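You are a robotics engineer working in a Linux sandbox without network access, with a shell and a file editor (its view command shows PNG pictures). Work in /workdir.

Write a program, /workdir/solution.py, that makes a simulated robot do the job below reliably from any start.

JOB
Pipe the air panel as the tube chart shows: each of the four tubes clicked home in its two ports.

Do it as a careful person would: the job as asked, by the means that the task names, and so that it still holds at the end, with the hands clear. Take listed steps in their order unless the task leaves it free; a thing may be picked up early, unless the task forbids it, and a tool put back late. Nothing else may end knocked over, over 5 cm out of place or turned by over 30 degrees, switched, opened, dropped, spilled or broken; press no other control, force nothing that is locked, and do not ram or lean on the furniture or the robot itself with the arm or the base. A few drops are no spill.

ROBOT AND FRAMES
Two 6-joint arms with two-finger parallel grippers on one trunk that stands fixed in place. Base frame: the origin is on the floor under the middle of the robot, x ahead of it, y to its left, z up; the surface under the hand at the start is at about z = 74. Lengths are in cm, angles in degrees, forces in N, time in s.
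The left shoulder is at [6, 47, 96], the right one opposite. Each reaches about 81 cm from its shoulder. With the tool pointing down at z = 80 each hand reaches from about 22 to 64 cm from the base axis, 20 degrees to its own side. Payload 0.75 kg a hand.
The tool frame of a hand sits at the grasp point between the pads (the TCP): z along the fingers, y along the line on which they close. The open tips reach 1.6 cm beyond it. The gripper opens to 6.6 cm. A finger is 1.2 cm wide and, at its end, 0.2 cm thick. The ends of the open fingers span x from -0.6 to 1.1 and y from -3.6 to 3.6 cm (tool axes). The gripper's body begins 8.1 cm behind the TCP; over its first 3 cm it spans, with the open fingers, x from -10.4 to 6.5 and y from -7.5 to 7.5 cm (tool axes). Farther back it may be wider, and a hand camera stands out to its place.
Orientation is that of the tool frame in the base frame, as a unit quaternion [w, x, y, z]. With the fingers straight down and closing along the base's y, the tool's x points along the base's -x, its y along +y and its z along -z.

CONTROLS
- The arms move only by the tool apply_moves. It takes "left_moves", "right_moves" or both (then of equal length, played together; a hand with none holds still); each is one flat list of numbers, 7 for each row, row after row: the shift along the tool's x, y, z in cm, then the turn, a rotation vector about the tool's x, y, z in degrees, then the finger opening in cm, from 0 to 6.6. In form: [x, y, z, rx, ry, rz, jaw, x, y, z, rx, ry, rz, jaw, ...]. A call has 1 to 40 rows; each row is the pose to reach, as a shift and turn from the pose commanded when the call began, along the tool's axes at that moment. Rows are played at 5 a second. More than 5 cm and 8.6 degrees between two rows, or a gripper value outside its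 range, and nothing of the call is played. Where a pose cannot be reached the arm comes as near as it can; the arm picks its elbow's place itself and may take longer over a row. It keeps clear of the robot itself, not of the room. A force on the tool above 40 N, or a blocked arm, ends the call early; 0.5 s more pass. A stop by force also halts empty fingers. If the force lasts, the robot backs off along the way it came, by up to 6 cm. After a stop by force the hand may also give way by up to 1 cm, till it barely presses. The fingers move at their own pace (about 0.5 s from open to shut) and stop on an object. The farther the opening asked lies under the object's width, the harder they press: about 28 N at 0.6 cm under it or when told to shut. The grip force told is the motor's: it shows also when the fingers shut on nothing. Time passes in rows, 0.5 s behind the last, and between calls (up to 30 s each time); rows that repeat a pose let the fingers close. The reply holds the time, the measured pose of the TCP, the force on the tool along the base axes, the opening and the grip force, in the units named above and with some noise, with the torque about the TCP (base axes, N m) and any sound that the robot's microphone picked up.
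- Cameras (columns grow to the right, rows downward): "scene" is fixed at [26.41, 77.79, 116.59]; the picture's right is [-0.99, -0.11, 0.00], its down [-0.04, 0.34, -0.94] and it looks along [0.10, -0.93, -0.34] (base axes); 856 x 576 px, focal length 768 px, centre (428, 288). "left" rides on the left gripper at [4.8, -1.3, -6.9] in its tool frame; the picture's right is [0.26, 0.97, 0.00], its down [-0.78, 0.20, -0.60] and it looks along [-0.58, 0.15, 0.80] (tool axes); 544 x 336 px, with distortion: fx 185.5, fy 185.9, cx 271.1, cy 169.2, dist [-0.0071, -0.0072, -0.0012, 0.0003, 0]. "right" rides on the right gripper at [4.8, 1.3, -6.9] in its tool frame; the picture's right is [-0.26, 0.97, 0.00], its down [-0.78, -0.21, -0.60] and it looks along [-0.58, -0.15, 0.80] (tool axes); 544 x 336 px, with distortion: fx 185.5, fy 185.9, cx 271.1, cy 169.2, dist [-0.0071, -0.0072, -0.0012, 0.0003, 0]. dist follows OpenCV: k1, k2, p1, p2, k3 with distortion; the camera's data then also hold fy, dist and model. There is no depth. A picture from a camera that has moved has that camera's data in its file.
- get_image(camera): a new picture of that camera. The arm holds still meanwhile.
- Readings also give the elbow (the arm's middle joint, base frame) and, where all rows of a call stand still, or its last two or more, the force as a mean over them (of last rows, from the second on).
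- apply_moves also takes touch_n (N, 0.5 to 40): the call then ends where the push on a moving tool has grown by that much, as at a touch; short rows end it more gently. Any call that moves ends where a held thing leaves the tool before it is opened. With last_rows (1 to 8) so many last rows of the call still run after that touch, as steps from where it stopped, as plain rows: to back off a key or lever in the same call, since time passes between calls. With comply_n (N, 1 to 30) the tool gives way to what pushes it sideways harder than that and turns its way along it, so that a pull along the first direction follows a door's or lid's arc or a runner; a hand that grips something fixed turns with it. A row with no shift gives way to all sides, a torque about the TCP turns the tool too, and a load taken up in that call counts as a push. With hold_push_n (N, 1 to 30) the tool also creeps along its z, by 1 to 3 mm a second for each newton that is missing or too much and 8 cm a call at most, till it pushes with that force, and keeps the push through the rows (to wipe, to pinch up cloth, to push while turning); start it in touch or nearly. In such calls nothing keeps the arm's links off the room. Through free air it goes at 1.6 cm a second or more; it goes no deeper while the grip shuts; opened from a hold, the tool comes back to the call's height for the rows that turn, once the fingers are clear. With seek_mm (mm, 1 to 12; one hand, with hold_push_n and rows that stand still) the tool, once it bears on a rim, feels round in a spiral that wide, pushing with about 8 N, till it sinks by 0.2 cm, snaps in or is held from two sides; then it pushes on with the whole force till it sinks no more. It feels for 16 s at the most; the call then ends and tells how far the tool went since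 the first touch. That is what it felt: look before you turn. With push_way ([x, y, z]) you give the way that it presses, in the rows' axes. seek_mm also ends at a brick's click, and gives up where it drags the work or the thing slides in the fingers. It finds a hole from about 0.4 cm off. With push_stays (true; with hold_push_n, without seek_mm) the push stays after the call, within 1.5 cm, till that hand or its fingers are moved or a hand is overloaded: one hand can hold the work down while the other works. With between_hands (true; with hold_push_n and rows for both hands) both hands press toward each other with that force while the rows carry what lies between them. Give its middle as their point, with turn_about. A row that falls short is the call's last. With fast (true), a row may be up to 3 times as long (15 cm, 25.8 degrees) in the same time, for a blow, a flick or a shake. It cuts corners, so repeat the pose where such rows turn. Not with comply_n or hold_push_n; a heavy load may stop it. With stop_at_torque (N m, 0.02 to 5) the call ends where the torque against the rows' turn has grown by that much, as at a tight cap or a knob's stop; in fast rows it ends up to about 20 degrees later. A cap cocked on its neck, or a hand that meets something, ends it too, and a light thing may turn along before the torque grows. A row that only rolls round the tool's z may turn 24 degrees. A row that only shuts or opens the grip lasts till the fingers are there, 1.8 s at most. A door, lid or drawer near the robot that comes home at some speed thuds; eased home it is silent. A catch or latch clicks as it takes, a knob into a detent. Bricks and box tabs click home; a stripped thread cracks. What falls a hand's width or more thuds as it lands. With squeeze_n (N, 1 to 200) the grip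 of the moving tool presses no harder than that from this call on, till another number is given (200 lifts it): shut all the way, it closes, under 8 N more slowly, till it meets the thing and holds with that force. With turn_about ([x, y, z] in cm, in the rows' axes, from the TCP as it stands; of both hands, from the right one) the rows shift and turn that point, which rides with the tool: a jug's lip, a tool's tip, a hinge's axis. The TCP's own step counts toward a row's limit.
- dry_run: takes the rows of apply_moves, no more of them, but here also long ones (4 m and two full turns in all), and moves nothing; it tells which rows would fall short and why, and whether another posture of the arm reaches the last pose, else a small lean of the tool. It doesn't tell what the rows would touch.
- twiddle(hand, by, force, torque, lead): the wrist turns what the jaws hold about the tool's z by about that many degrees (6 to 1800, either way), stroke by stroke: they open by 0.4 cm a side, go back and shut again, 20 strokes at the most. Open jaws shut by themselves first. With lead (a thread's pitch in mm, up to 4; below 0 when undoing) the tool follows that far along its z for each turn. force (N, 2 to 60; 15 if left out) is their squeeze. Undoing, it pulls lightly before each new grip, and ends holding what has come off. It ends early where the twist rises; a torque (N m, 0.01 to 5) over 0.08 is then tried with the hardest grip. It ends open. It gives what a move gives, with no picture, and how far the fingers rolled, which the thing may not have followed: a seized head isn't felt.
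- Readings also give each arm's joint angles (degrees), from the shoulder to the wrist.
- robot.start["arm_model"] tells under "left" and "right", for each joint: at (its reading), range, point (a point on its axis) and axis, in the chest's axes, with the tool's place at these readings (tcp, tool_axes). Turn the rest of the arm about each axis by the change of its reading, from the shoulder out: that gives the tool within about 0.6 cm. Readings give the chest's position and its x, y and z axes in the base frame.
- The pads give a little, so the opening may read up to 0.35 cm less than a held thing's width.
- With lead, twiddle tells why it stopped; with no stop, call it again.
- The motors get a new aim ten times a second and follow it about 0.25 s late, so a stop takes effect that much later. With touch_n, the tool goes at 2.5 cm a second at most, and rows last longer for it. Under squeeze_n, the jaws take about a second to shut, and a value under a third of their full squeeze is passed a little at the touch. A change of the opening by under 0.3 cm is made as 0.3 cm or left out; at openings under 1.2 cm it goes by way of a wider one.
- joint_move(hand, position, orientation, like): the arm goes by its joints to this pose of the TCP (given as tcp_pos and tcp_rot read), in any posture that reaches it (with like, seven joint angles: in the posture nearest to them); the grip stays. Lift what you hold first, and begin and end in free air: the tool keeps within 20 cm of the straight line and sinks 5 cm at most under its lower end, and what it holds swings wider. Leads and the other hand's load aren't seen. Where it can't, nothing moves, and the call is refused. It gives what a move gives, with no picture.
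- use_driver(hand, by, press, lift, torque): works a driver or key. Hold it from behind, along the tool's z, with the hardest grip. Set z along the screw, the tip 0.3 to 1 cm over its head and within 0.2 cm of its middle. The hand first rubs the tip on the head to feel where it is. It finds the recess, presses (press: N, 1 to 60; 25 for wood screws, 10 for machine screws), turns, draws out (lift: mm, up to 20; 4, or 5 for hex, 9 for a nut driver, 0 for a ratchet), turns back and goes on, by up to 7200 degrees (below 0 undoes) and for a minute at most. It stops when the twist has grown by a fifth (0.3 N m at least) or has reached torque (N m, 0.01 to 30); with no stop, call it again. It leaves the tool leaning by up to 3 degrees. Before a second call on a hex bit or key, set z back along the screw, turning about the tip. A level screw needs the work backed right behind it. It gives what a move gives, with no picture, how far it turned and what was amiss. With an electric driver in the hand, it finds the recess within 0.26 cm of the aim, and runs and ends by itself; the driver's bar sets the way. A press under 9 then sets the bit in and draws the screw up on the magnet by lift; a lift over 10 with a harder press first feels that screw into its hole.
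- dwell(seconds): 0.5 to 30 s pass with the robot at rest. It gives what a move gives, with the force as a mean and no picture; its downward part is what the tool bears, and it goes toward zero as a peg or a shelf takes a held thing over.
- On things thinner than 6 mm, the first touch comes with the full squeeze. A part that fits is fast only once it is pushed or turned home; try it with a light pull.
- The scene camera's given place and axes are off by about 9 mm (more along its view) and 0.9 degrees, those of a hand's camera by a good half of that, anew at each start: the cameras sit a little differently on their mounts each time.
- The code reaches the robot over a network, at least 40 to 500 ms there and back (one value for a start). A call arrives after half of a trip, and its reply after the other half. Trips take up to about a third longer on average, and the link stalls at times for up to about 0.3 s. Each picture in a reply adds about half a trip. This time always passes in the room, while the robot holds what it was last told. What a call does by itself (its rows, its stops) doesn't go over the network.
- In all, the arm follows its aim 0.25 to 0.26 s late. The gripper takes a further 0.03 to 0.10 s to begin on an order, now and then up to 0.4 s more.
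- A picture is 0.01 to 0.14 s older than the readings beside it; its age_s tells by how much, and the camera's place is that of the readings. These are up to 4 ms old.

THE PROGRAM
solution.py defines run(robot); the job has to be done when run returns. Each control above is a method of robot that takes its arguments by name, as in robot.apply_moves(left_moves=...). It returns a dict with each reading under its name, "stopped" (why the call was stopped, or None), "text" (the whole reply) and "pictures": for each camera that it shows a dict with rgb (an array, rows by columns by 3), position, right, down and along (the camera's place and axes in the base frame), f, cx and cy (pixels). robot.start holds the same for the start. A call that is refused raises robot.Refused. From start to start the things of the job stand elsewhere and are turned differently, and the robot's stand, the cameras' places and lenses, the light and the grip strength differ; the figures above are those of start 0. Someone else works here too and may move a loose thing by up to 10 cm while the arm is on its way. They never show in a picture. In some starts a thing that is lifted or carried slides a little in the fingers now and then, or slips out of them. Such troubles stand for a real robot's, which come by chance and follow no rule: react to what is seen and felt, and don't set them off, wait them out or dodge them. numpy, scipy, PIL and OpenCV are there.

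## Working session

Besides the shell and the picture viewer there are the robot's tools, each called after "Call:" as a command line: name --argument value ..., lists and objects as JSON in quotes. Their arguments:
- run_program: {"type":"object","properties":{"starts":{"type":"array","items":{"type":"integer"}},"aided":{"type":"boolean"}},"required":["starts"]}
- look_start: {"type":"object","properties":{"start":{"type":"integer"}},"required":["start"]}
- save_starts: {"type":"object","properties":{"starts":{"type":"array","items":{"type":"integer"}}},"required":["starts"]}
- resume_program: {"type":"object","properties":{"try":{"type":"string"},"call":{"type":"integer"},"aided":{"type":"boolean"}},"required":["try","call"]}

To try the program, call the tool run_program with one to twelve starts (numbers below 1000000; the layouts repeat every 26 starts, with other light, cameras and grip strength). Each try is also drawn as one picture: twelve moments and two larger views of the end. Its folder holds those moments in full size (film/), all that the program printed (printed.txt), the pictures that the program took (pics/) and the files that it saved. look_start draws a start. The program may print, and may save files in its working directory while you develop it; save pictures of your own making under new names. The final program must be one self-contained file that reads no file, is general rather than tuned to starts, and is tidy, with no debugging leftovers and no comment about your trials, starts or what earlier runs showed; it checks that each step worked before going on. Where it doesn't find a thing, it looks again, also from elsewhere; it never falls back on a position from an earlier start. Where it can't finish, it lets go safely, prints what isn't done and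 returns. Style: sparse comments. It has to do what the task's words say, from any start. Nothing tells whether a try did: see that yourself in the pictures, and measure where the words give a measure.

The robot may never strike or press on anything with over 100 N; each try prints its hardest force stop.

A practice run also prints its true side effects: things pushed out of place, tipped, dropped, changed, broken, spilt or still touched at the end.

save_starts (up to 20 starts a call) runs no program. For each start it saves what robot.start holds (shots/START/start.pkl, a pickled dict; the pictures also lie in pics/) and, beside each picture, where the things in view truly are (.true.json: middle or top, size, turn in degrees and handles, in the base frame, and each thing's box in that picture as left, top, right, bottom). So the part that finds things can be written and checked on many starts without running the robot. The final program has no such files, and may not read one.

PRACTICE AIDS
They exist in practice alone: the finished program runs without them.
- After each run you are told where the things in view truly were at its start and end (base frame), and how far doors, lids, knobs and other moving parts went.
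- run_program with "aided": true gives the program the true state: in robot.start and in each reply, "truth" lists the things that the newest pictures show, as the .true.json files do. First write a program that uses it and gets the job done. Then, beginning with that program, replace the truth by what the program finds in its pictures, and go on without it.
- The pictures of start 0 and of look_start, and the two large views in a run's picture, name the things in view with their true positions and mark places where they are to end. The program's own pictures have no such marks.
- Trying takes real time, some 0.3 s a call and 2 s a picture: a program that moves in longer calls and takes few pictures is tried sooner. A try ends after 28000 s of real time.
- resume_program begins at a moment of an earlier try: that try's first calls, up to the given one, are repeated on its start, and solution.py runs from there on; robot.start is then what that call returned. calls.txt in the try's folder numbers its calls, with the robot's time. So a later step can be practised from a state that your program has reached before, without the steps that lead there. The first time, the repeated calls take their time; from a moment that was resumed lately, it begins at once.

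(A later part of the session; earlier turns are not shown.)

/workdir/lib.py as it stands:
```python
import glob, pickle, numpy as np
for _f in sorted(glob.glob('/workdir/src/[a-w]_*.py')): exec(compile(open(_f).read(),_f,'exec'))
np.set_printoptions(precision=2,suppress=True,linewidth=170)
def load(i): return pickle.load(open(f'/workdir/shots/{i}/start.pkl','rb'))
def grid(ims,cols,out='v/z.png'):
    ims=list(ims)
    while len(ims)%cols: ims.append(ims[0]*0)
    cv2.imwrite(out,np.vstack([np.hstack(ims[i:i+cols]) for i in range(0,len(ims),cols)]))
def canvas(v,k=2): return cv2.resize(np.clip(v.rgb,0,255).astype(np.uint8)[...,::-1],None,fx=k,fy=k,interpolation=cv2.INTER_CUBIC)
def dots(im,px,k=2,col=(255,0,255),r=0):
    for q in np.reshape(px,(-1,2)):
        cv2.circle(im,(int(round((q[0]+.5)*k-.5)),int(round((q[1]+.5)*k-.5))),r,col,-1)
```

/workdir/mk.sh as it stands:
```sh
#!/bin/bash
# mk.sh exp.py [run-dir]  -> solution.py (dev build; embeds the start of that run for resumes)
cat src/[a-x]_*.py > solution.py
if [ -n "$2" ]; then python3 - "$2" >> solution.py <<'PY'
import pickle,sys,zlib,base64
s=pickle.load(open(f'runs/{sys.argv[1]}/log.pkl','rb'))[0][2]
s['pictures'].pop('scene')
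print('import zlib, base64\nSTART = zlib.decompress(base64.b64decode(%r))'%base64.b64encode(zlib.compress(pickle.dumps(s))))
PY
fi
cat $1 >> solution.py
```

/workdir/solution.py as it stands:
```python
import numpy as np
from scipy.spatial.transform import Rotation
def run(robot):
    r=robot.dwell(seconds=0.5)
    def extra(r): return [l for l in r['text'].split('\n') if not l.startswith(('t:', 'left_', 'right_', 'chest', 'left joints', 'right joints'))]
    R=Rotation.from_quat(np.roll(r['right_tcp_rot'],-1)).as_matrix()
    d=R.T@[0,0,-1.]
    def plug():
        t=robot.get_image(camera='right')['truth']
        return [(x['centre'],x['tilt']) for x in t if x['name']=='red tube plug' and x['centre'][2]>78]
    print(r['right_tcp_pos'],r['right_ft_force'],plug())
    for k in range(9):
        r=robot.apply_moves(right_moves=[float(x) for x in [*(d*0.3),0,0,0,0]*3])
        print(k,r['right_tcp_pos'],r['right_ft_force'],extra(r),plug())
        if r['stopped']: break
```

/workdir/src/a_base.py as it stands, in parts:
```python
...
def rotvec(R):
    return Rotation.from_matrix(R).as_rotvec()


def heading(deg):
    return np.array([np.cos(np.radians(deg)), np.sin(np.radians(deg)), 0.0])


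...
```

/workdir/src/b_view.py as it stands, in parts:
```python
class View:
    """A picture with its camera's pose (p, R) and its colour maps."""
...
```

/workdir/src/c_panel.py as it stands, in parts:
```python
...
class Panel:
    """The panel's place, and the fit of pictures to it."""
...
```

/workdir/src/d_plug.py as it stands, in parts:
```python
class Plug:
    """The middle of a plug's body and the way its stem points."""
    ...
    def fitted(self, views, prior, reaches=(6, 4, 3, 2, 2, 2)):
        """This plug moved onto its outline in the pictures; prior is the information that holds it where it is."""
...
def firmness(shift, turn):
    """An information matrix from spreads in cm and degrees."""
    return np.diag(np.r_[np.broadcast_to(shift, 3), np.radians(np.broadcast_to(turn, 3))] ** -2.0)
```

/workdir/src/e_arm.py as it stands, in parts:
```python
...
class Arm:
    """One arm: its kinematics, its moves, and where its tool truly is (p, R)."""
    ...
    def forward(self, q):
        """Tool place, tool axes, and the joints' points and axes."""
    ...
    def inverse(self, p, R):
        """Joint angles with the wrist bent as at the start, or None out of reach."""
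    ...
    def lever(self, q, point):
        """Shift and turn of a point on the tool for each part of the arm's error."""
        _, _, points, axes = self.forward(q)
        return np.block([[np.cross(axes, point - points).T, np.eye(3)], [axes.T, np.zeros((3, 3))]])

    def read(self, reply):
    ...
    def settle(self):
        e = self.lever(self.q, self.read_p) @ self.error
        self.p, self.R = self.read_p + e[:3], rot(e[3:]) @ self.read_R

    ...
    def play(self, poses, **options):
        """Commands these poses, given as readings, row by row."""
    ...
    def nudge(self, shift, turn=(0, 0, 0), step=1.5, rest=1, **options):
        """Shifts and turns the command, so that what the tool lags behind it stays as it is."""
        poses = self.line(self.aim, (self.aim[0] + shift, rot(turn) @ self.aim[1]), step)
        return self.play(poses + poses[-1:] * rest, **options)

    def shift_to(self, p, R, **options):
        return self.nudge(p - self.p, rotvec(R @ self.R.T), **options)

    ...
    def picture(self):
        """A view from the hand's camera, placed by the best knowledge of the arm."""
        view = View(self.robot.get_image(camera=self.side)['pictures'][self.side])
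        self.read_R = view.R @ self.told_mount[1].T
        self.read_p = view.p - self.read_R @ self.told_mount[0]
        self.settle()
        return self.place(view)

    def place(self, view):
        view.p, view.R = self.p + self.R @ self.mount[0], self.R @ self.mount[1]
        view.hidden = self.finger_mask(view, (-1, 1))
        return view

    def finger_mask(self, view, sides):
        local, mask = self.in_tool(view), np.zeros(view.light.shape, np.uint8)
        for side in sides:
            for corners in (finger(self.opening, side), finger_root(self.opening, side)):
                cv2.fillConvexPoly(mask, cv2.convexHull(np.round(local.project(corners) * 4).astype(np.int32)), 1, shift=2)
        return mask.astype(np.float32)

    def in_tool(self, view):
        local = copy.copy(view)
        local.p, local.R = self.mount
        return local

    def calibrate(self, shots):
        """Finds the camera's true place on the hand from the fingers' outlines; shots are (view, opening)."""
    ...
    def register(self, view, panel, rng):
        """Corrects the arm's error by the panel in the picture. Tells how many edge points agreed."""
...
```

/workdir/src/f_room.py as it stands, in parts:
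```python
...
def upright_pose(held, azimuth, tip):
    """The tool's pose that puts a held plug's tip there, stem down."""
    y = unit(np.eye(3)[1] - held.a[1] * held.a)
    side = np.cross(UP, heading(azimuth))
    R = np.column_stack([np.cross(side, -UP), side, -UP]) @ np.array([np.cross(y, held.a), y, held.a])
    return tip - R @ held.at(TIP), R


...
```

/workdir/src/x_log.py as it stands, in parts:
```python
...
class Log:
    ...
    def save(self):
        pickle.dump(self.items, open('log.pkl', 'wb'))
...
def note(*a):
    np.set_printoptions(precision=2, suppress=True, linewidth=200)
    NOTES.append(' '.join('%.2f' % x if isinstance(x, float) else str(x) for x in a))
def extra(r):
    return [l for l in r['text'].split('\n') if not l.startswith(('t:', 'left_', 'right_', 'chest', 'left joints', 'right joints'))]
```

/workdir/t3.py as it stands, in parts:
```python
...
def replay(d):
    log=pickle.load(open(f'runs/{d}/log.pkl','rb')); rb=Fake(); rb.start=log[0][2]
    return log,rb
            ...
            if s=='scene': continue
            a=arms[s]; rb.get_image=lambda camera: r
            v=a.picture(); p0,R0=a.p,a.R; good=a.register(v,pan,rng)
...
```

```bash
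cd /workdir; cat > e5.py <<'EOF'
KP = np.array([43, 185, 160, 10.4, 48, 10.4])
def run(robot):
    robot = Log(robot)
    try:
        import pickle
        robot.start = pickle.loads(START)
        side, port, az = 'right', 'PUSH', 60
        held = Plug('red', [0.24, -0.04, 1.34], [np.sin(np.radians(58)), 0, np.cos(np.radians(58))])
        panel = Panel([47.3, -0.2], 0); rng = np.random.default_rng(0)
        a = Arm(robot, side); v = View(robot.start['pictures'][side]); a.calibrate([(v, a.opening)]); a.register(a.place(v), panel, rng)
        r = robot.dwell(seconds=0.5); a.read(r); a.jaw = 0; a.aim = (a.read_p, a.read_R)
        m = panel.port(port)
        def tip(): return a.p + a.R @ held.at(TIP) - m
        def look():
            v = a.picture(); g = a.register(v, panel, rng)
            t = robot.items[-1][2]['truth']
            loc = a.in_tool(v); loc.hidden = a.finger_mask(v, (a.sign,))
            f = held.fitted([loc], firmness([.5, .05, .5], [2, 10, 2]))
            return g, tip(), 'fit', f.c, round(np.degrees(np.arctan2(f.a[0], f.a[2]))), [(x['centre'], x['tilt']) for x in t if x['name'] == 'red tube plug' and x['centre'][2] > 78]
        a.nudge(1.0 * UP); note(*look())
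        h = heading(az); s = np.cross(UP, h)
        for du, dv in [(0, 0), (0.15, 0), (-0.15, 0), (0, 0.15), (0, -0.15), (0.3, 0), (-0.3, 0), (0, 0.3), (0, -0.3)]:
            goal = du * h + dv * s
            a.shift_to(*upright_pose(held, az, m + goal + 1.5 * UP)); tr = []
            for z in (1.0, 0.6, 0.3):
                a.nudge(goal + z * UP - tip()); tr.append(tip() - goal)
            for _ in range(2):
                if np.linalg.norm((tip() - goal)[:2]) > 0.06: a.nudge((goal - tip()) * [1, 1, 0]); tr.append(tip() - goal)
            note('GOAL', du, dv, goal, *tr)
            note('   above', *look())
            r = a.nudge(-0.9 * UP, step=0.3, rest=2)
            note('   down ', *look(), r[side + '_mean force'], extra(r))
            a.nudge(2 * UP)
    finally:
        robot.save(); open('notes.txt', 'w').write('\n'.join(NOTES))
EOF
./mk.sh e5.py 005_start0
```

```text
(no output)
```

Call:
resume_program --try "005_start0" --call 47 --aided true

```text
start 0: the program ran to its end; ended at 219 s after 91 calls; force stops 0; side effects: red tube b is still touched; red tube is still touched; picture: runs/010_start0/film.png
truly, at the start (base frame, cm): blue air tube middle [34.1, -13.1, 74.4]; blue tube plug middle [33.2, 3.2, 74.7], turned 11.0 degrees; blue tube plug middle [35.0, -29.5, 74.7], turned 11.0 degrees; yellow air tube middle [29.2, 4.8, 74.6]; yellow tube plug middle [33.4, 20.6, 74.7], turned -7.0 degrees; yellow tube plug middle [24.8, -11.0, 74.8], turned 78.0 degrees; red air tube middle [38.2, -6.0, 74.4]; red tube plug middle [38.3, 10.4, 74.7], turned 5.0 degrees; red tube plug middle [38.1, -22.4, 74.7], turned 3.0 degrees; green air tube middle [26.5, -5.5, 74.4]; green tube plug middle [27.1, 10.9, 74.7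], turned 57.0 degrees; green tube plug middle [25.3, -21.9, 74.7], turned 6.0 degrees; magnet ring middle [28.5, -44.5, 74.4], turned -90.0 degrees; stepped seal middle [38.5, -44.5, 74.5], turned -90.0 degrees; cylinder barrel middle [50.0, -44.5, 78.8], turned -90.0 degrees; service box middle [40.5, 47.5, 75.8], turned -90.0 degrees
truly, at the end (base frame, cm): blue air tube middle [34.1, -13.2, 74.4]; blue tube plug middle [33.2, 3.2, 74.7], turned 5.0 degrees; blue tube plug middle [34.9, -29.5, 74.8], turned -176.0 degrees; yellow air tube middle [29.2, 4.8, 74.6]; yellow tube plug middle [33.4, 20.6, 74.7], turned -7.0 degrees; yellow tube plug middle [24.8, -11.0, 74.8], turned 78.0 degrees; red air tube middle [54.9, -8.1, 81.5]; red tube plug middle [50.8, 0.0, 75.2], turned -179.0 degrees; red tube plug middle [56.0, -3.3, 81.6], turned 60.0 degrees; green air tube middle [26.5, -5.5, 74.4]; green tube plug middle [27.1, 10.9, 74.7], turned 57.0 degrees; green tube plug middle [25.3, -21.9, 74.7], turned 6.0 degrees; tube chart middle [72.1, 4.6, 87.3], turned -92.0 degrees; service box middle [40.5, 47.5, 75.8], turned -90.0 degrees; grease tin middle [28.5, 66.0, 76.1], turned -82.0 degrees; seal jar middle [37.5, 66.0, 76.8], turned -82.0 degrees
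```

```bash
cd /workdir; cat runs/010_start0/notes.txt
```

```text
169 [-0.22 -0.05  0.58] fit [ 0.25 -0.04  1.33] 59 [([55.4, -3.1, 82.2], 1)]
GOAL 0 0 [0. 0. 0.] [0.13 0.02 1.63] [0.44 0.22 2.01] [0.28 0.06 0.81] [ 0.04 -0.13  0.39] [ 0.02 -0.14  0.36]
   above 165 [ 0.2  -0.13  0.27] fit [ 0.28 -0.06  1.31] 64 [([55.8, -3.2, 81.9], 2)]
   down  159 [ 0.26 -0.1   0.01] fit [ 0.22 -0.06  1.36] 57 [([55.8, -3.2, 81.6], 2)] [-2.91, -3.05, 4.89] []
GOAL 0.15 0 [0.08 0.13 0.  ] [0.15 0.15 1.64] [0.45 0.34 2.08] [0.2  0.09 0.63] [ 0.06 -0.01  0.38] [-0.07 -0.11  0.19]
   above 151 [0.19 0.07 0.13] fit [ 0.29 -0.05  1.29] 62 [([55.8, -3.0, 81.7], 2)]
   down  155 [ 0.09  0.07 -0.26] fit [ 0.29 -0.05  1.29] 62 [([55.6, -3.1, 81.3], 2)] [0.21, -0.47, 2.43] []
GOAL -0.15 0 [-0.08 -0.13  0.  ] [-0.08  0.37  1.77] [0.42 0.22 2.06] [0.32 0.05 0.64] [-0.04 -0.22  0.09] [-0.05 -0.24  0.06]
   above 162 [ 0.06 -0.29 -0.01] fit [ 0.27 -0.05  1.37] 60 [([55.7, -3.3, 81.6], 6)]
   down  168 [-0.01 -0.1  -0.36] fit [ 0.29 -0.05  1.35] 61 [([55.6, -3.2, 81.3], 6)] [-4.96, -4.25, 5.5] []
GOAL 0 0.15 [-0.13  0.08  0.  ] [-0.04 -0.16  1.31] [0.09 0.1  1.59] [0.26 0.17 1.15] [0.22 0.12 1.04] [-0.07 -0.09  0.54]
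   above 165 [-0.02 -0.    0.49] fit [ 0.23 -0.07  1.42] 57 [([55.6, -3.0, 82.1], 9)]
   down  156 [-0.    0.04  0.14] fit [ 0.25 -0.07  1.4 ] 59 [([55.6, -3.0, 81.7], 9)] [-0.85, -0.79, 1.68] []
GOAL 0 -0.15 [ 0.13 -0.08  0.  ] [0.02 0.3  2.07] [0.36 0.23 1.74] [0.31 0.12 0.6 ] [ 0.01 -0.11  0.11] [ 0.   -0.12  0.08]
   above 153 [ 0.34 -0.14  0.01] fit [ 0.19 -0.07  1.45] 55 [([56.0, -3.1, 81.6], 9)]
   down  152 [ 0.45 -0.05  0.01] fit [ 0.17 -0.06  1.47] 54 [([56.1, -3.0, 81.6], 10)] [-2.64, -2.42, 6.05] []
GOAL 0.30 0 [0.15 0.26 0.  ] [0.14 0.18 1.62] [0.36 0.4  2.02] [0.08 0.15 0.94] [-0.08  0.07  0.65] [-0.11  0.07  0.62]
   above 158 [0.2  0.34 0.59] fit [ 0.18 -0.06  1.46] 54 [([55.9, -2.6, 82.2], 9)]
   down  160 [0.21 0.32 0.01] fit [ 0.19 -0.07  1.47] 57 [([55.9, -2.6, 81.6], 9)] [-1.16, -0.62, 2.6] []
GOAL -0.30 0 [-0.15 -0.26  0.  ] [0.1  0.15 1.72] [0.2  0.14 1.79] [ 0.05 -0.01  0.31]
   above 154 [ 0.05 -0.27  0.19] fit [ 0.18 -0.07  1.46] 55 [([55.7, -3.2, 81.8], 10)]
   down  155 [ 0.05 -0.21 -0.11] fit [ 0.2  -0.07  1.46] 57 [([55.7, -3.2, 81.5], 10)] [-4.01, -4.3, 6.57] []
GOAL 0 0.30 [-0.26  0.15  0.  ] [0.13 0.14 1.63] [0.37 0.31 1.98] [0.23 0.16 0.82] [-0.2  -0.14  0.17] [-0.3  -0.18  0.05]
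   above 151 [-0.35  0.02 -0.  ] fit [ 0.26 -0.05  1.36] 58 [([55.3, -2.9, 81.6], 12)]
   down  161 [-0.08  0.26 -0.03] fit [ 0.21 -0.05  1.4 ] 56 [([55.6, -2.7, 81.6], 12)] [-4.04, -3.79, 5.8] []
GOAL 0 -0.30 [ 0.26 -0.15  0.  ] [0.16 0.19 1.94] [0.39 0.37 2.15] [0.19 0.1  0.41] [-0.01 -0.09  0.04] [-0.02 -0.1   0.03]
   above 149 [ 0.42 -0.24 -0.02] fit [ 0.25 -0.06  1.39] 60 [([56.1, -3.2, 81.6], 13)]
   down  150 [ 0.54 -0.17 -0.03] fit [ 0.19 -0.06  1.46] 60 [([56.2, -3.1, 81.6], 13)] [-2.27, -2.33, 5.77] []
```

```bash
cd /workdir; cat > t5.py <<'EOF'
from t3 import *
log0,rb=replay('005_start0'); log=pickle.load(open('runs/010_start0/log.pkl','rb'))
a=Arm(rb,'right'); pan=Panel([47.3,-.2],0); rng=np.random.default_rng(0)
v=View(rb.start['pictures']['right']); a.calibrate([(v,a.opening)]); a.register(a.place(v),pan,rng)
for i,(n,kw,r) in enumerate(log[1:60],1):
    if n!='get_image':
        a.read(r); f=a.forward(a.q); print(i,r['t'],a.read_p,a.q,a.force); continue
    p0,R0=a.read_p,a.read_R
    rb.get_image=lambda camera:r
    v=a.picture(); d=a.read_p-p0; dr=np.degrees(rotvec(a.read_R@R0.T)); p1,R1=a.p,a.R; a.register(v,pan,rng)
    print('   pic-read',d,dr,'innov',a.p-p1,np.degrees(rotvec(a.R@R1.T)), r['pictures']['right']['age_s'])
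EOF
python3 t5.py; python3 - <<'EOF'
import cv2,numpy as np
ims=[]
for n,(x,y) in [(26,(335,320)),(30,(335,320)),(60,(290,300)),(64,(290,300))]:
    im=cv2.imread(f'/workdir/runs/005_start0/pics/{n:03d}_scene.png')[y-60:y+60,x-50:x+50]
    ims.append(cv2.resize((255*(im/255.)**.7).astype(np.uint8),None,fx=4,fy=4,interpolation=cv2.INTER_CUBIC))
cv2.imwrite('/workdir/v/s.png',np.hstack(ims))
EOF
```

```text
1 90.1 [55.23 -3.41 84.11] [  35.    46.6   80.1   97.    22.2 -115. ] [-3.3 -1.3  1. ]
2 91.5 [55.11 -3.5  83.87] [  35.    46.6   80.1   94.7   22.2 -112.6] [ 0.6  1.2 -1.8]
   pic-read [ 0.2   0.03 -0.04] [ 0.04 -0.   -0.16] innov [-0.96 -0.26 -0.35] [-0.63 -0.02 -0.07] 0.05
4 93.8 [55.08 -3.54 84.02] [  34.9   46.3   79.7   91.4   22.3 -109.2] [-0.5  0.  -2.6]
5 95.2 [55.65 -3.42 84.84] [  34.6   46.3   78.3   89.    22.5 -106.6] [-1.1 -0.2 -2.2]
6 96.7 [55.9  -3.27 85.21] [  34.6   46.3   78.2   92.1   22.5 -109.7] [0.  0.3 0.8]
7 98.2 [55.74 -3.43 84.04] [  34.6   47.3   79.2   98.5   22.6 -116.6] [0.2 0.3 1. ]
8 99.6 [55.51 -3.6  83.63] [  34.6   47.3   80.    99.7   22.6 -117.9] [0.9 2.3 0.6]
9 101.0 [55.5  -3.61 83.6 ] [  34.6   47.3   80.    99.7   22.6 -117.9] [ 0.2 -0.6  1.4]
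   pic-read [ 0.18  0.02 -0.07] [ 0.1   0.06 -0.02] innov [-0.   -0.01 -0.02] [ 0.04 -0.05 -0.04] 0.031
11 104.1 [55.54 -3.61 83.33] [  34.6   47.7   80.   101.5   22.7 -119.6] [-2.8 -3.3  4.3]
   pic-read [ 0.2   0.04 -0.04] [ 0.07 -0.01 -0.06] innov [-0.  0. -0.] [ 0.01 -0.01  0.02] 0.039
13 106.6 [55.24 -3.73 83.34] [  34.6   47.2   80.2   96.9   22.6 -115. ] [ 3.3  2.6 -2.8]
14 108.2 [55.45 -3.65 84.13] [  34.7   46.6   78.9   89.8   22.1 -107.4] [-0.4  0.  -1.5]
15 109.6 [55.74 -3.16 84.86] [  34.9   46.5   77.6   87.9   22.  -105.3] [-1.1 -1.8 -1.3]
16 111.0 [55.98 -3.01 85.29] [  34.9   46.5   77.6   91.7   21.9 -109.1] [0.6 0.5 0.8]
17 112.6 [55.73 -3.24 83.88] [  34.9   47.6   78.9   98.5   22.  -116.5] [1.2 0.5 1.8]
18 114.0 [55.6  -3.33 83.64] [  34.9   47.6   79.3   99.    22.  -117. ] [0.5 0.7 0.3]
19 115.4 [55.48 -3.42 83.46] [  35.    47.6   79.7   99.7   22.  -117.6] [ 1.3  0.4 -0.6]
   pic-read [ 0.16  0.06 -0.08] [-0.    0.08 -0.05] innov [ 0.02 -0.01  0.01] [ 0.06 -0.04 -0.05] 0.034
21 118.6 [55.36 -3.42 83.11] [  35.    47.9   80.1  102.5   22.2 -120.6] [ 0.7 -1.1  2.3]
   pic-read [ 0.18  0.07 -0.08] [ 0.06 -0.03 -0.  ] innov [-0.   -0.01 -0.02] [-0.02  0.06 -0.03] 0.033
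23 121.1 [55.15 -3.6  83.25] [  35.    47.2   80.4   98.    21.9 -116. ] [ 3.8  3.5 -3.2]
24 122.7 [54.83 -3.54 84.  ] [  35.    46.1   79.9   89.3   22.5 -107.3] [ 0.9  0.3 -2.1]
25 124.1 [55.37 -3.18 85.  ] [  34.9   46.1   77.9   85.9   22.9 -103.8] [-1.8 -0.5 -0.7]
26 125.5 [55.82 -3.37 85.28] [  34.4   46.2   77.9   89.1   23.2 -107.3] [-1.7 -1.5  2.1]
27 127.1 [55.71 -3.52 83.89] [  34.4   47.4   78.8   95.3   23.2 -114. ] [1.1 1.6 1.6]
28 128.5 [55.39 -3.78 83.36] [  34.4   47.4   79.8   96.7   23.1 -115.3] [1.9 1.3 0.1]
29 129.9 [55.37 -3.79 83.33] [  34.4   47.5   79.8   96.5   23.2 -115.3] [-1.3 -0.7  0.3]
   pic-read [ 0.21  0.05 -0.07] [ 0.06  0.05 -0.04] innov [-0.02  0.03  0.  ] [ 0.03 -0.01  0.08] 0.05
31 133.1 [55.29 -3.6  82.97] [  34.5   48.    79.8   98.7   23.3 -117.3] [-5.6 -4.1  5.2]
   pic-read [ 0.21  0.03 -0.04] [-0.03  0.06  0.04] innov [ 0.    0.01 -0.01] [0.01 0.03 0.01] 0.049
33 135.7 [55.27 -3.69 82.98] [  34.5   47.8   79.4   94.1   22.9 -112.5] [ 4.6  2.9 -3.5]
34 137.3 [55.35 -3.68 84.4 ] [  34.5   46.2   79.4   90.6   22.8 -108.7] [ 1.5  1.6 -2.4]
35 138.7 [55.36 -3.54 84.56] [  34.7   46.1   79.2   90.3   22.4 -108.1] [ 0.4 -0.1 -0.5]
36 140.1 [55.46 -3.3  84.84] [  34.9   46.1   79.1   92.1   22.3 -109.7] [-2. -2.  1.]
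37 141.5 [55.6  -3.24 84.41] [  34.9   46.9   78.9   95.7   22.2 -113.6] [-1.5 -0.7  0.8]
38 143.0 [55.55 -3.29 84.3 ] [  34.9   46.9   79.3   97.    22.2 -115. ] [1.8 1.3 0.9]
39 144.4 [55.29 -3.48 83.82] [  34.9   46.9   80.1   98.    22.2 -116.1] [ 2.5  1.8 -1.6]
   pic-read [ 0.17  0.04 -0.06] [0.04 0.03 0.01] innov [ 0.   -0.03  0.01] [-0.05 -0.04 -0.03] 0.027
41 147.5 [55.28 -3.46 83.49] [  34.9   47.3   80.2  100.    22.3 -118.2] [-1.5 -1.   2.7]
   pic-read [ 0.21  0.07 -0.08] [ 0.06  0.01 -0.01] innov [-0.02 -0.01  0.  ] [ 0.02 -0.01 -0.  ] 0.029
43 150.1 [55.03 -3.52 83.66] [  35.    46.7   80.2   95.2   22.2 -113.3] [ 2.2  1.  -4.3]
44 151.5 [55.07 -3.4  84.37] [  35.    46.1   79.4   89.9   22.3 -107.7] [-0.1 -1.5 -1.8]
45 152.8 [55.66 -3.22 85.28] [  34.7   46.1   77.9   88.2   22.6 -106.2] [-2.4 -2.  -0.4]
46 154.2 [55.97 -3.32 84.96] [  34.4   46.7   77.9   91.9   22.9 -110.1] [-2.4 -0.2  0.4]
47 155.8 [55.9  -3.42 83.84] [  34.4   47.9   78.5   97.5   23.  -116.2] [ 0.8 -0.1  1.7]
48 157.3 [55.63 -3.63 83.37] [  34.4   47.9   79.4   98.7   23.1 -117.5] [ 0.8  0.6 -0.8]
49 158.7 [55.62 -3.64 83.34] [  34.4   47.9   79.4   98.7   23.1 -117.5] [-1.2 -0.7  1. ]
   pic-read [ 0.19  0.07 -0.06] [ 0.04  0.01 -0.02] innov [ 0.02 -0.01 -0.  ] [-0.01 -0.03 -0.05] 0.043
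51 161.8 [55.72 -3.54 83.32] [  34.4   48.2   79.4  101.    23.3 -119.8] [-2.9 -2.4  6.3]
   pic-read [ 0.18  0.03 -0.03] [0.06 0.04 0.04] innov [-0.01  0.   -0.01] [ 0.01  0.01 -0.02] 0.022
53 164.3 [55.48 -3.71 83.31] [  34.3   47.7   79.4   96.7   23.2 -115.4] [ 3.8  3.2 -1.2]
54 165.9 [55.45 -3.78 83.69] [  34.6   46.9   79.    89.2   22.1 -107. ] [-0.3  0.3 -2.3]
55 167.3 [55.83 -2.96 84.84] [  35.1   46.8   76.6   84.7   21.8 -101.9] [-0.7 -2.  -0.9]
56 168.7 [56.01 -2.79 85.23] [  35.1   46.8   76.5   87.4   21.7 -104.4] [0.8 0.1 0.6]
57 170.2 [55.7  -3.02 84.19] [  35.1   47.4   78.1   94.4   21.8 -112.1] [-0.2  0.4  2. ]
58 171.6 [55.56 -3.09 83.91] [  35.1   47.4   78.6   94.8   21.9 -112.6] [2.4 1.3 0.5]
59 173.0 [55.53 -3.09 83.88] [  35.1   47.4   78.6   94.9   21.9 -112.7] [ 1.   0.6 -0.1]
```

View /workdir/v/s.png

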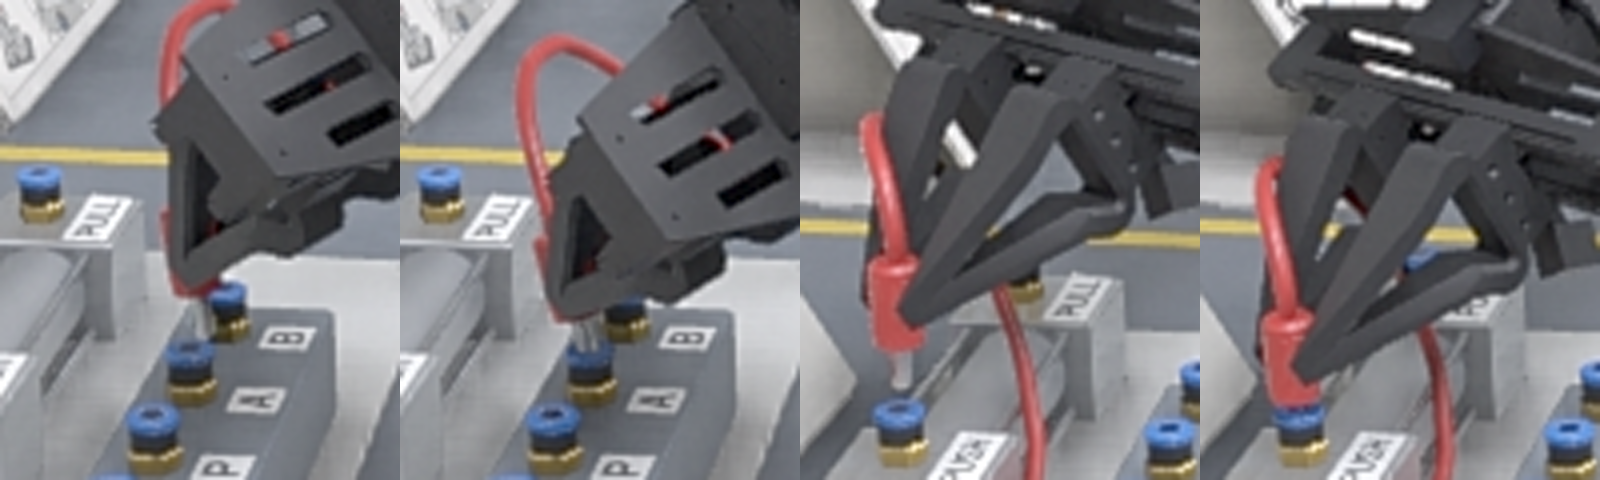

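```bash
cd /workdir; python3 - <<'EOF'
s=open('src/e_arm.py').read()
s=s.replace("""        view = View(self.robot.get_image(camera=self.side)['pictures'][self.side])
        self.read_R = view.R @ self.told_mount[1].T
        self.read_p = view.p - self.read_R @ self.told_mount[0]
        self.settle()
        return self.place(view)
""","""        return self.place(View(self.robot.get_image(camera=self.side)['pictures'][self.side]))
""")
open('src/e_arm.py','w').write(s)
EOF
cat > e6.py <<'EOF'
def run(robot):
    robot = Log(robot)
    try:
        import pickle
        robot.start = pickle.loads(START)
        side = 'right'; rng = np.random.default_rng(0)
        a = Arm(robot, side)
        r = robot.dwell(seconds=0.5); a.read(r); a.jaw = 0; a.aim = (a.read_p, a.read_R)
        point = np.array([2.5, 0, 2.8])
        def tip(): return a.read_p + a.read_R @ point
        def Q(): return a.inverse(a.read_p, a.read_R)
        base = tip() + 2 * UP
        a.nudge(4 * UP)
        cmd = a.inverse(*a.aim); lag = cmd - Q()
        hi = np.array([.3, .3, .5]); lo = np.array([-.3, -.9, -.5])
        for k in range(14):
            goal = base + rng.uniform(-0.4, 0.4, 3); errs = []
            for it in range(6):
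                e = goal - tip(); errs.append(np.linalg.norm(e))
                if np.linalg.norm(e) < 0.04: break
                q = Q(); dq = np.degrees(np.linalg.solve(a.lever(q, tip())[:3, :3], e))
                go = np.abs(dq) > 0.025
                new = cmd.copy(); new[:3] = np.where(go, q[:3] + dq + np.where(dq > 0, hi, lo), cmd[:3])
                a.play([a.forward(cmd + (new - cmd) * t)[:2] for t in (0.5, 1, 1)]); cmd = new
                moved = (Q() - q)[:3]; lag = (cmd - Q())[:3]
                note('    want', dq, 'moved', Q() - q, 'lag', lag, 'e', goal - tip())
                hi = np.where(go & (dq > 0), lag, hi); lo = np.where(go & (dq < 0), lag, lo)
            note(k, np.array(errs), lo, hi)
    finally:
        robot.save(); open('notes.txt', 'w').write('\n'.join(NOTES))
EOF
./mk.sh e6.py 005_start0
```

```text
(no output)
```

Call:
resume_program --try "005_start0" --call 47

```text
start 0: the program ran to its end; ended at 221 s after 83 calls; force stops 0; side effects: red tube b is still touched; red tube is still touched; picture: runs/011_start0/film.png
truly, at the start (base frame, cm): blue air tube middle [34.1, -13.1, 74.4]; blue tube plug middle [33.2, 3.2, 74.7], turned 11.0 degrees; blue tube plug middle [35.0, -29.5, 74.7], turned 11.0 degrees; yellow air tube middle [29.2, 4.8, 74.6]; yellow tube plug middle [33.4, 20.6, 74.7], turned -7.0 degrees; yellow tube plug middle [24.8, -11.0, 74.8], turned 78.0 degrees; red air tube middle [38.2, -6.0, 74.4]; red tube plug middle [38.3, 10.4, 74.7], turned 5.0 degrees; red tube plug middle [38.1, -22.4, 74.7], turned 3.0 degrees; green air tube middle [26.5, -5.5, 74.4]; green tube plug middle [27.1, 10.9, 74.7], turned 57.0 degrees; green tube plug middle [25.3, -21.9, 74.7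], turned 6.0 degrees; magnet ring middle [28.5, -44.5, 74.4], turned -90.0 degrees; stepped seal middle [38.5, -44.5, 74.5], turned -90.0 degrees; cylinder barrel middle [50.0, -44.5, 78.8], turned -90.0 degrees; service box middle [40.5, 47.5, 75.8], turned -90.0 degrees
truly, at the end (base frame, cm): blue air tube middle [34.1, -13.2, 74.4]; blue tube plug middle [33.2, 3.2, 74.7], turned 5.0 degrees; blue tube plug middle [34.9, -29.5, 74.8], turned -176.0 degrees; yellow air tube middle [29.2, 4.8, 74.6]; yellow tube plug middle [33.4, 20.6, 74.7], turned -7.0 degrees; yellow tube plug middle [24.8, -11.0, 74.8], turned 78.0 degrees; red air tube middle [55.1, -7.5, 83.6]; red tube plug middle [50.7, -0.5, 75.3], turned -179.0 degrees; red tube plug middle [55.5, -2.9, 84.5], turned 62.0 degrees; green air tube middle [26.5, -5.5, 74.4]; green tube plug middle [27.1, 10.9, 74.7], turned 57.0 degrees; green tube plug middle [25.3, -21.9, 74.7], turned 6.0 degrees; tube chart middle [72.1, 4.6, 87.3], turned -92.0 degrees; service box middle [40.5, 47.5, 75.8], turned -90.0 degrees; grease tin middle [28.5, 66.0, 76.1], turned -82.0 degrees; seal jar middle [37.5, 66.0, 76.8], turned -82.0 degrees
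```

```bash
cd /workdir; cat runs/011_start0/notes.txt
```

```text
    want [-0.17  1.21 -1.12] moved [-0.46  1.34 -1.3   0.07 -0.04 -0.09] lag [-0.01  0.18 -0.32] e [-0.29  0.22  0.01]
    want [ 0.3  -0.13  0.19] moved [ 0.04  0.03  0.14 -0.26  0.21  0.43] lag [ 0.56 -1.06  0.56] e [-0.1   0.2   0.17]
    want [ 0.19 -0.11 -0.05] moved [ 0.19 -0.07  0.06 -0.3  -0.    0.19] lag [ 0.56 -1.1  -0.43] e [0.07 0.07 0.16]
    want [ 0.01 -0.04 -0.16] moved [-0.03  0.07 -0.48 -0.64  0.2   0.61] lag [ 0.6  -1.21 -0.11] e [-0.04 -0.04 -0.04]
    want [-0.01 -0.06  0.14] moved [-0.01 -0.08  0.01  1.15  0.01 -0.82] lag [ 0.6  -1.19  0.69] e [-0.12 -0.13 -0.25]
    want [-0.03  0.01  0.34] moved [-0.02 -0.02  0.32 -0.17 -0.31 -0.25] lag [-0.03 -1.17  0.7 ] e [-0.1   0.07 -0.01]
0 [0.72 0.37 0.28 0.18 0.07 0.31] [-0.03 -1.19 -0.11] [0.56 0.18 0.7 ]
    want [ 0.65 -1.01  0.67] moved [ 0.66 -0.5   0.49 -0.18  0.04  0.28] lag [ 0.56 -1.7   0.88] e [0.06 0.02 0.48]
    want [-0.02 -0.49  0.11] moved [-0.05 -0.52  0.03 -1.1   0.26  1.08] lag [ 0.62 -1.67  0.97] e [0.09 0.02 0.02]
    want [-0.03  0.1  -0.2 ] moved [ 0.02  0.25 -0.27  0.89 -0.34 -0.68] lag [-0.08  0.03 -0.03] e [-0.13 -0.04  0.02]
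    want [ 0.04 -0.23  0.33] moved [-0.   -0.12  0.3   0.12  0.25 -0.03] lag [ 0.6  -1.78  1.  ] e [ 0.05 -0.02  0.08]
    want [-0.04 -0.06 -0.01] moved [-0.28 -0.17  0.18 -0.11  0.07  0.23] lag [ 0.16 -1.67  0.83] e [-0.09  0.24  0.02]
    want [ 0.21  0.13 -0.23] moved [ 0.21  0.2  -0.47 -0.91 -0.03  0.38] lag [ 0.6  -0.04  0.21] e [-0.05  0.01  0.02]
1 [1.04 0.48 0.09 0.14 0.09 0.25] [ 0.16 -1.67  0.21] [ 0.6  -0.04  1.  ]
    want [-0.25  0.76 -0.84] moved [-0.12  0.69 -0.9   0.13 -0.11  0.14] lag [0.03 0.04 0.26] e [ 0.03 -0.13 -0.13]
    want [-0.1   0.06  0.09] moved [-0.02  0.14  0.15  1.02 -0.16 -0.87] lag [-0.05 -0.05  0.95] e [-0.01 -0.08  0.03]
    want [-0.05 -0.13  0.18] moved [-0.09 -0.25  0.59  0.6   0.1  -0.52] lag [-0.02 -1.54  0.54] e [0.12 0.08 0.08]
    want [-0.01  0.13 -0.32] moved [-0.03 -0.01 -0.11 -0.85 -0.16  0.8 ] lag [0.02 0.1  0.05] e [0.05 0.16 0.09]
    want [ 0.09  0.13 -0.33] moved [ 0.18 -0.03  0.06  1.47 -0.04 -1.58] lag [ 0.51  0.25 -0.34] e [ 0.09 -0.07 -0.07]
    want [-0.1   0.12 -0.1 ] moved [-0.03  0.28 -0.33 -1.54  0.11  1.37] lag [-0.08  0.09 -0.11] e [ 0.11 -0.02  0.19]
2 [0.51 0.18 0.09 0.16 0.19 0.13] [-0.08 -1.54 -0.11] [0.51 0.09 0.54]
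    want [-0.16  0.78 -0.93] moved [-0.17  0.8  -0.74  0.61  0.04 -0.35] lag [-0.07  0.07 -0.3 ] e [0.06 0.02 0.09]
    want [-0.01 -0.01 -0.11] moved [-0.04  0.03 -0.32 -0.55  0.01  0.38] lag [-0.02  0.04 -0.09] e [-0.07  0.   -0.05]
    want [ 0.04 -0.03  0.11] moved [-0.05  0.03  0.07  0.83  0.11 -0.59] lag [ 0.59 -1.6   0.58] e [-0.09 -0.01 -0.07]
    want [ 0.03 -0.04  0.16] moved [ 0.07 -0.07  0.08 -0.75 -0.18  0.35] lag [ 0.56 -1.57  0.67] e [-0.04  0.04  0.01]
    want [ 0.05 -0.01  0.  ] moved [-0.03 -0.05 -0.04 -0.39  0.16  0.45] lag [ 0.64 -1.52  0.71] e [-0.01  0.04 -0.04]
    want [ 0.03  0.08 -0.08] moved [ 0.14  0.17 -0.1   0.66 -0.02 -0.59] lag [ 0.53 -0.01 -0.06] e [ 0.04 -0.13  0.  ]
3 [0.45 0.11 0.09 0.11 0.06 0.06] [-0.07 -1.57 -0.06] [ 0.53 -0.01  0.67]
    want [-0.52 -1.54  1.69] moved [-0.67 -1.5   1.67 -0.41 -0.02  0.39] lag [ 0.08 -1.62  0.69] e [-0.08  0.16  0.09]
    want [ 0.16 -0.03 -0.08] moved [ 0.09 -0.18  0.05  0.07  0.07 -0.09] lag [ 0.6  -1.47 -0.19] e [-0.    0.05 -0.09]
    want [ 0.04  0.16 -0.13] moved [ 0.04  0.05 -0.2   0.52  0.1  -0.33] lag [ 0.6   0.1  -0.12] e [-0.05 -0.1  -0.25]
    want [-0.05  0.13  0.14] moved [-0.    0.03  0.56  0.83 -0.22 -0.72] lag [0.04 0.2  0.26] e [0.07 0.07 0.11]
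    want [ 0.02  0.04 -0.21] moved [ 0.06  0.3  -0.45 -1.28  0.06  1.32] lag [-0.02 -0.06  0.11] e [ 0.09 -0.    0.28]
    want [-0.05 -0.23 -0.03] moved [-0.05 -0.14 -0.01  0.39 -0.03 -0.65] lag [ 0.04 -1.56  0.1 ] e [-0.02  0.    0.07]
4 [0.96 0.2  0.11 0.27 0.15 0.3 ] [ 0.04 -1.56  0.1 ] [ 0.6  -0.06  0.26]
    want [ 0.75  0.12 -0.07] moved [ 0.84 -0.03 -0.06  0.06  0.04  0.06] lag [0.51 0.08 0.08] e [ 0.06 -0.1  -0.16]
    want [-0.1   0.16 -0.03] moved [-0.13  0.13 -0.07 -1.37  0.1   1.07] lag [0.07 0.11 0.12] e [0.07 0.09 0.09]
    want [ 0.03  0.07 -0.24] moved [ 0.08  0.03 -0.02  0.2  -0.28 -0.08] lag [ 0.46  0.15 -0.1 ] e [0.03 0.06 0.1 ]
    want [ 0.03 -0.02 -0.12] moved [ 0.03  0.01 -0.03  0.07 -0.06  0.04] lag [ 0.46  0.14 -0.2 ] e [0.02 0.04 0.09]
    want [ 0.02 -0.04 -0.07] moved [-0.   -0.12 -0.16  1.43  0.08 -1.36] lag [ 0.46 -1.48 -0.11] e [-0.14 -0.14 -0.33]
    want [-0.03  0.07  0.34] moved [-0.01  0.15 -0.   -1.13  0.2   0.71] lag [0.06 0.08 0.6 ] e [ 0.01 -0.07 -0.04]
5 [0.88 0.2  0.15 0.13 0.11 0.38] [ 0.06 -1.48 -0.11] [0.46 0.08 0.6 ]
    want [-0.35  0.21  0.29] moved [-0.23  0.25  0.29  0.78 -0.14 -0.36] lag [-0.06  0.04  0.61] e [ 0.02 -0.13 -0.04]
    want [-0.1  -0.07  0.16] moved [-0.13  0.05 -0.01  0.12 -0.09  0.16] lag [-0.03 -1.59  0.78] e [-0.1 -0.   0. ]
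    want [ 0.05 -0.13  0.2 ] moved [-0.01 -0.07  0.04 -0.69  0.33  0.44] lag [ 0.52 -1.65  0.94] e [ 0.04 -0.02  0.01]
    want [-0.03  0.02 -0.04] moved [ 0.   -0.08 -0.18 -0.03 -0.25 -0.29] lag [-0.06 -1.57  0.03] e [-0.15 -0.02 -0.2 ]
    want [0.06 0.04 0.21] moved [ 0.11  0.04  0.43  0.3  -0.01 -0.16] lag [0.46 0.04 0.73] e [ 0.12 -0.    0.12]
    want [-0.06 -0.   -0.16] moved [-0.1   0.07 -0.13 -0.53  0.16  0.4 ] lag [-0.03 -0.04  0.  ] e [0.08 0.05 0.16]
6 [0.63 0.14 0.1  0.04 0.25 0.17] [-0.03 -1.65  0.  ] [0.46 0.04 0.73]
    want [ 0.21 -0.59  0.03] moved [ 0.14 -0.52 -0.1   0.12 -0.12 -0.09] lag [ 0.53 -1.71  0.86] e [-0.14  0.05 -0.03]
    want [ 0.1  -0.09  0.17] moved [-0.   -0.24  0.32  0.63  0.01 -0.5 ] lag [ 0.63 -1.56  0.72] e [-0.08  0.07 -0.15]
    want [ 0.09  0.15 -0.03] moved [ 0.13  0.06  0.02 -0.12 -0.04  0.1 ] lag [ 0.59  0.13 -0.05] e [ 0.03 -0.02 -0.06]
    want [-0.03  0.09 -0.06] moved [-0.08  0.09 -0.07  0.04  0.09  0.4 ] lag [ 0.02  0.12 -0.04] e [ 0.    0.01 -0.01]
7 [0.7  0.15 0.18 0.07 0.01] [ 0.02 -1.56 -0.04] [0.59 0.12 0.72]
    want [-0.35 -0.09 -0.24] moved [-0.35 -0.05 -0.14 -0.7  -0.02  0.17] lag [ 0.02 -1.59 -0.14] e [0.07 0.1  0.2 ]
    want [ 0.04 -0.04 -0.21] moved [ 0.04 -0.1  -0.11  0.92 -0.11 -0.69] lag [ 0.59 -1.53 -0.25] e [-0.05 -0.02 -0.09]
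    want [0.01 0.03 0.09] moved [ 0.04  0.12  0.04  0.21  0.14 -0.05] lag [0.55 0.04 0.76] e [ 0.06 -0.08  0.04]
    want [-0.08 -0.06  0.04] moved [-0.05 -0.01  0.15 -0.56  0.02  0.71] lag [-0.   -1.58  0.66] e [0.13 0.04 0.19]
    want [-0.03 -0.03 -0.22] moved [-0.09 -0.02 -0.58 -0.53  0.1   0.48] lag [ 0.06 -1.58  0.11] e [-0.13 -0.04 -0.19]
    want [0.04 0.02 0.23] moved [ 0.03 -0.05  0.03  0.46 -0.33 -0.77] lag [ 0.59 -1.53  0.86] e [-0.26 -0.01 -0.27]
8 [0.53 0.23 0.11 0.1  0.24 0.24] [ 0.06 -1.58  0.11] [0.59 0.04 0.86]
    want [ 0.14  0.93 -0.73] moved [ 0.09  0.71 -0.33  0.47  0.2  -0.16] lag [ 0.65  0.25 -0.29] e [ 0.14  0.06 -0.02]
    want [-0.03  0.26 -0.39] moved [ 0.02  0.35 -0.49 -0.87 -0.01  0.2 ] lag [ 0.01  0.16 -0.19] e [0.04 0.01 0.13]
    want [-0.01 -0.09 -0.04] moved [-0.04 -0.17 -0.1   0.37 -0.25  0.05] lag [ 0.05 -1.51 -0.13] e [-0.15  0.02 -0.16]
    want [0.09 0.03 0.18] moved [ 0.24 -0.02  0.37 -0.65  0.29  0.6 ] lag [0.5  0.21 0.66] e [ 0.33 -0.1   0.15]
    want [-0.23  0.12 -0.39] moved [-0.24  0.18 -0.57 -0.54  0.03  0.51] lag [0.02 0.15 0.05] e [-0.03 -0.01  0.  ]
9 [0.59 0.15 0.14 0.23 0.37 0.03] [ 0.02 -1.51  0.05] [0.5  0.15 0.66]
    want [-0.05 -0.1   0.73] moved [-0.   -0.03  0.76  1.94 -0.09 -1.8 ] lag [-0.03 -1.58  0.63] e [-0.09 -0.14 -0.12]
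    want [-0.05 -0.11  0.35] moved [-0.04 -0.13  0.6  -0.54 -0.04  0.55] lag [-0.04 -1.56  0.39] e [0.14 0.11 0.22]
    want [ 0.01  0.02 -0.34] moved [-0.12 -0.07 -0.03  0.93  0.15 -0.76] lag [ 0.08 -1.49 -0.25] e [0.01 0.1  0.  ]
    want [ 0.06  0.11 -0.18] moved [-0.01  0.21 -0.36 -1.08  0.06  0.59] lag [ 0.57  0.04 -0.07] e [-0.04  0.09  0.11]
    want [ 0.08 -0.08 -0.02] moved [-0.    0.09 -0.2  -0.27  0.01  0.29] lag [ 0.65 -1.73  0.13] e [-0.09  0.06  0.1 ]
    want [ 0.08 -0.16  0.13] moved [ 0.08 -0.22 -0.08  0.45 -0.1  -0.17] lag [ 0.65 -1.68  0.59] e [-0.15 -0.09 -0.26]
10 [0.54 0.2  0.28 0.1  0.14 0.14] [-0.04 -1.68 -0.07] [0.65 0.04 0.59]
    want [0.08 0.01 0.14] moved [ 0.07 -0.05 -0.   -0.21 -0.01  0.16] lag [ 0.67 -1.62  0.74] e [-0.08 -0.02 -0.16]
    want [0.02 0.07 0.11] moved [ 0.12 -0.02  0.25  0.29 -0.1  -0.45] lag [0.55 0.13 0.59] e [ 0.06 -0.04 -0.03]
    want [-0.06  0.06 -0.06] moved [-0.11  0.11 -0.02 -0.11 -0.04  0.31] lag [ 0.01  0.08 -0.1 ] e [-0.01  0.07  0.09]
    want [ 0.05 -0.05 -0.05] moved [ 0.07 -0.15 -0.14  0.55  0.23 -0.41] lag [ 0.65 -1.58 -0.01] e [-0.01 -0.14 -0.25]
    want [-0.1   0.14  0.13] moved [-0.12  0.07  0.19  0.5  -0.23 -0.49] lag [0.03 0.15 0.54] e [-0.11  0.05 -0.08]
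    want [0.09 0.01 0.09] moved [ 0.29  0.14  0.06 -1.07 -0.19  0.79] lag [0.45 0.01 0.57] e [ 0.17 -0.05  0.26]
11 [0.18 0.18 0.08 0.12 0.29 0.15] [ 0.03 -1.58 -0.01] [0.45 0.15 0.57]
    want [ 0.18 -0.66  0.02] moved [ 0.04 -0.67 -0.15 -0.9   0.39  0.71] lag [ 0.59 -1.57  0.71] e [ 0.01  0.05 -0.04]
    want [ 0.03  0.11 -0.12] moved [ 0.14  0.07 -0.01  1.58 -0.13 -1.49] lag [ 0.49  0.19 -0.12] e [-0.03 -0.15 -0.15]
    want [-0.09 -0.01  0.23] moved [-0.06  0.03  0.21 -0.23  0.11  0.41] lag [0.   0.16 0.59] e [ 0.08 -0.04  0.05]
    want [-0.07 -0.01 -0.06] moved [-0.01  0.03 -0.12 -1.32 -0.23  1.19] lag [-0.05  0.13 -0.05] e [0.03 0.08 0.16]
    want [ 0.04 -0.07 -0.12] moved [-0.02  0.01 -0.2   1.94  0.1  -1.66] lag [ 0.54 -1.65  0.03] e [-0.16 -0.12 -0.19]
    want [-0.01 -0.09  0.41] moved [ 0.04 -0.04  0.09 -0.04 -0.01 -0.23] lag [ 0.5  -1.69  0.91] e [-0.1  -0.12 -0.17]
12 [0.8  0.06 0.21 0.1  0.18 0.28] [-0.05 -1.69  0.03] [0.54 0.19 0.91]
    want [-0.16  0.12  0.72] moved [-0.2   0.32  0.57 -1.68  0.05  1.61] lag [-0.02 -0.01  1.05] e [0.09 0.12 0.31]
    want [ 0.04 -0.15 -0.2 ] moved [ 0.21 -0.32 -0.36 -0.71 -0.13  1.14] lag [ 0.38 -1.52  0.19] e [ 0.05 -0.15 -0.23]
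    want [-0.13  0.17  0.05] moved [-0.01  0.08  0.22  1.17  0.08 -1.23] lag [-0.14  0.08  0.88] e [ 0.09 -0.16 -0.13]
    want [-0.16  0.09  0.04] moved [-0.24  0.26  0.18  0.49 -0.01 -0.58] lag [-0.05 -0.08  0.74] e [-0.01  0.11  0.24]
    want [ 0.08 -0.18 -0.04] moved [-0.03 -0.2  -0.11 -1.89  0.1   1.77] lag [ 0.49 -1.5   0.26] e [0.04 0.18 0.15]
    want [ 0.11  0.07 -0.32] moved [ 0.06 -0.07  0.01  1.88  0.07 -2.15] lag [ 0.53  0.06 -0.06] e [-0.04 -0.02 -0.16]
13 [0.79 0.35 0.28 0.22 0.26 0.24] [-0.05 -1.5  -0.06] [0.53 0.06 0.74]
```

```bash
cd /workdir; cat > e6.py <<'EOF'
def run(robot):
    robot = Log(robot)
    try:
        import pickle
        robot.start = pickle.loads(START)
        side = 'right'; rng = np.random.default_rng(0)
        a = Arm(robot, side)
        r = robot.dwell(seconds=0.5); a.read(r); a.jaw = 0; a.aim = (a.read_p, a.read_R)
        point = np.array([2.5, 0, 2.8])
        def tip(): return a.read_p + a.read_R @ point
        def Q(): return a.inverse(a.read_p, a.read_R)
        a.nudge(4 * UP)
        cmd = a.inverse(*a.aim); back = np.array([-1.0, -2.2, 1.4, 0, 0, 0])
        def go(c0, c1, ts): a.play([a.forward(c0 + (c1 - c0) * t)[:2] for t in ts])
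        for name, ts in [('3', (0.5, 1, 1)), ('lin8', list(np.arange(1, 9) / 8) + [1]), ('ease', (0.4, 0.7, 0.85, 0.93, 0.97, 1, 1)), ('two calls', None)]:
            out = []
            for k in range(7):
                go(cmd, cmd + back, (0.5, 1))
                if ts: go(cmd + back, cmd, ts)
                else: go(cmd + back, cmd, (0.45, 0.9)); go(cmd + back, cmd, (0.95, 1))
                out.append(np.r_[tip(), Q()])
            out = np.array(out); note(name, 'mean', out.mean(0), 'sd', out.std(0, ddof=1))
        out = []
        for k in range(7):
            a.play([a.aim] * 3); out.append(np.r_[tip(), Q()])
        note('still', np.array(out))
        out = []
        for k in range(10):
            cmd = cmd + [0.05, 0.1, -0.05, 0, 0, 0]; a.play([a.forward(cmd)[:2]] * 2); out.append(np.r_[tip(), cmd - Q()])
        note('creep', np.array(out))
    finally:
        robot.save(); open('notes.txt', 'w').write('\n'.join(NOTES))
EOF
./mk.sh e6.py 005_start0
```

```text
(no output)
```

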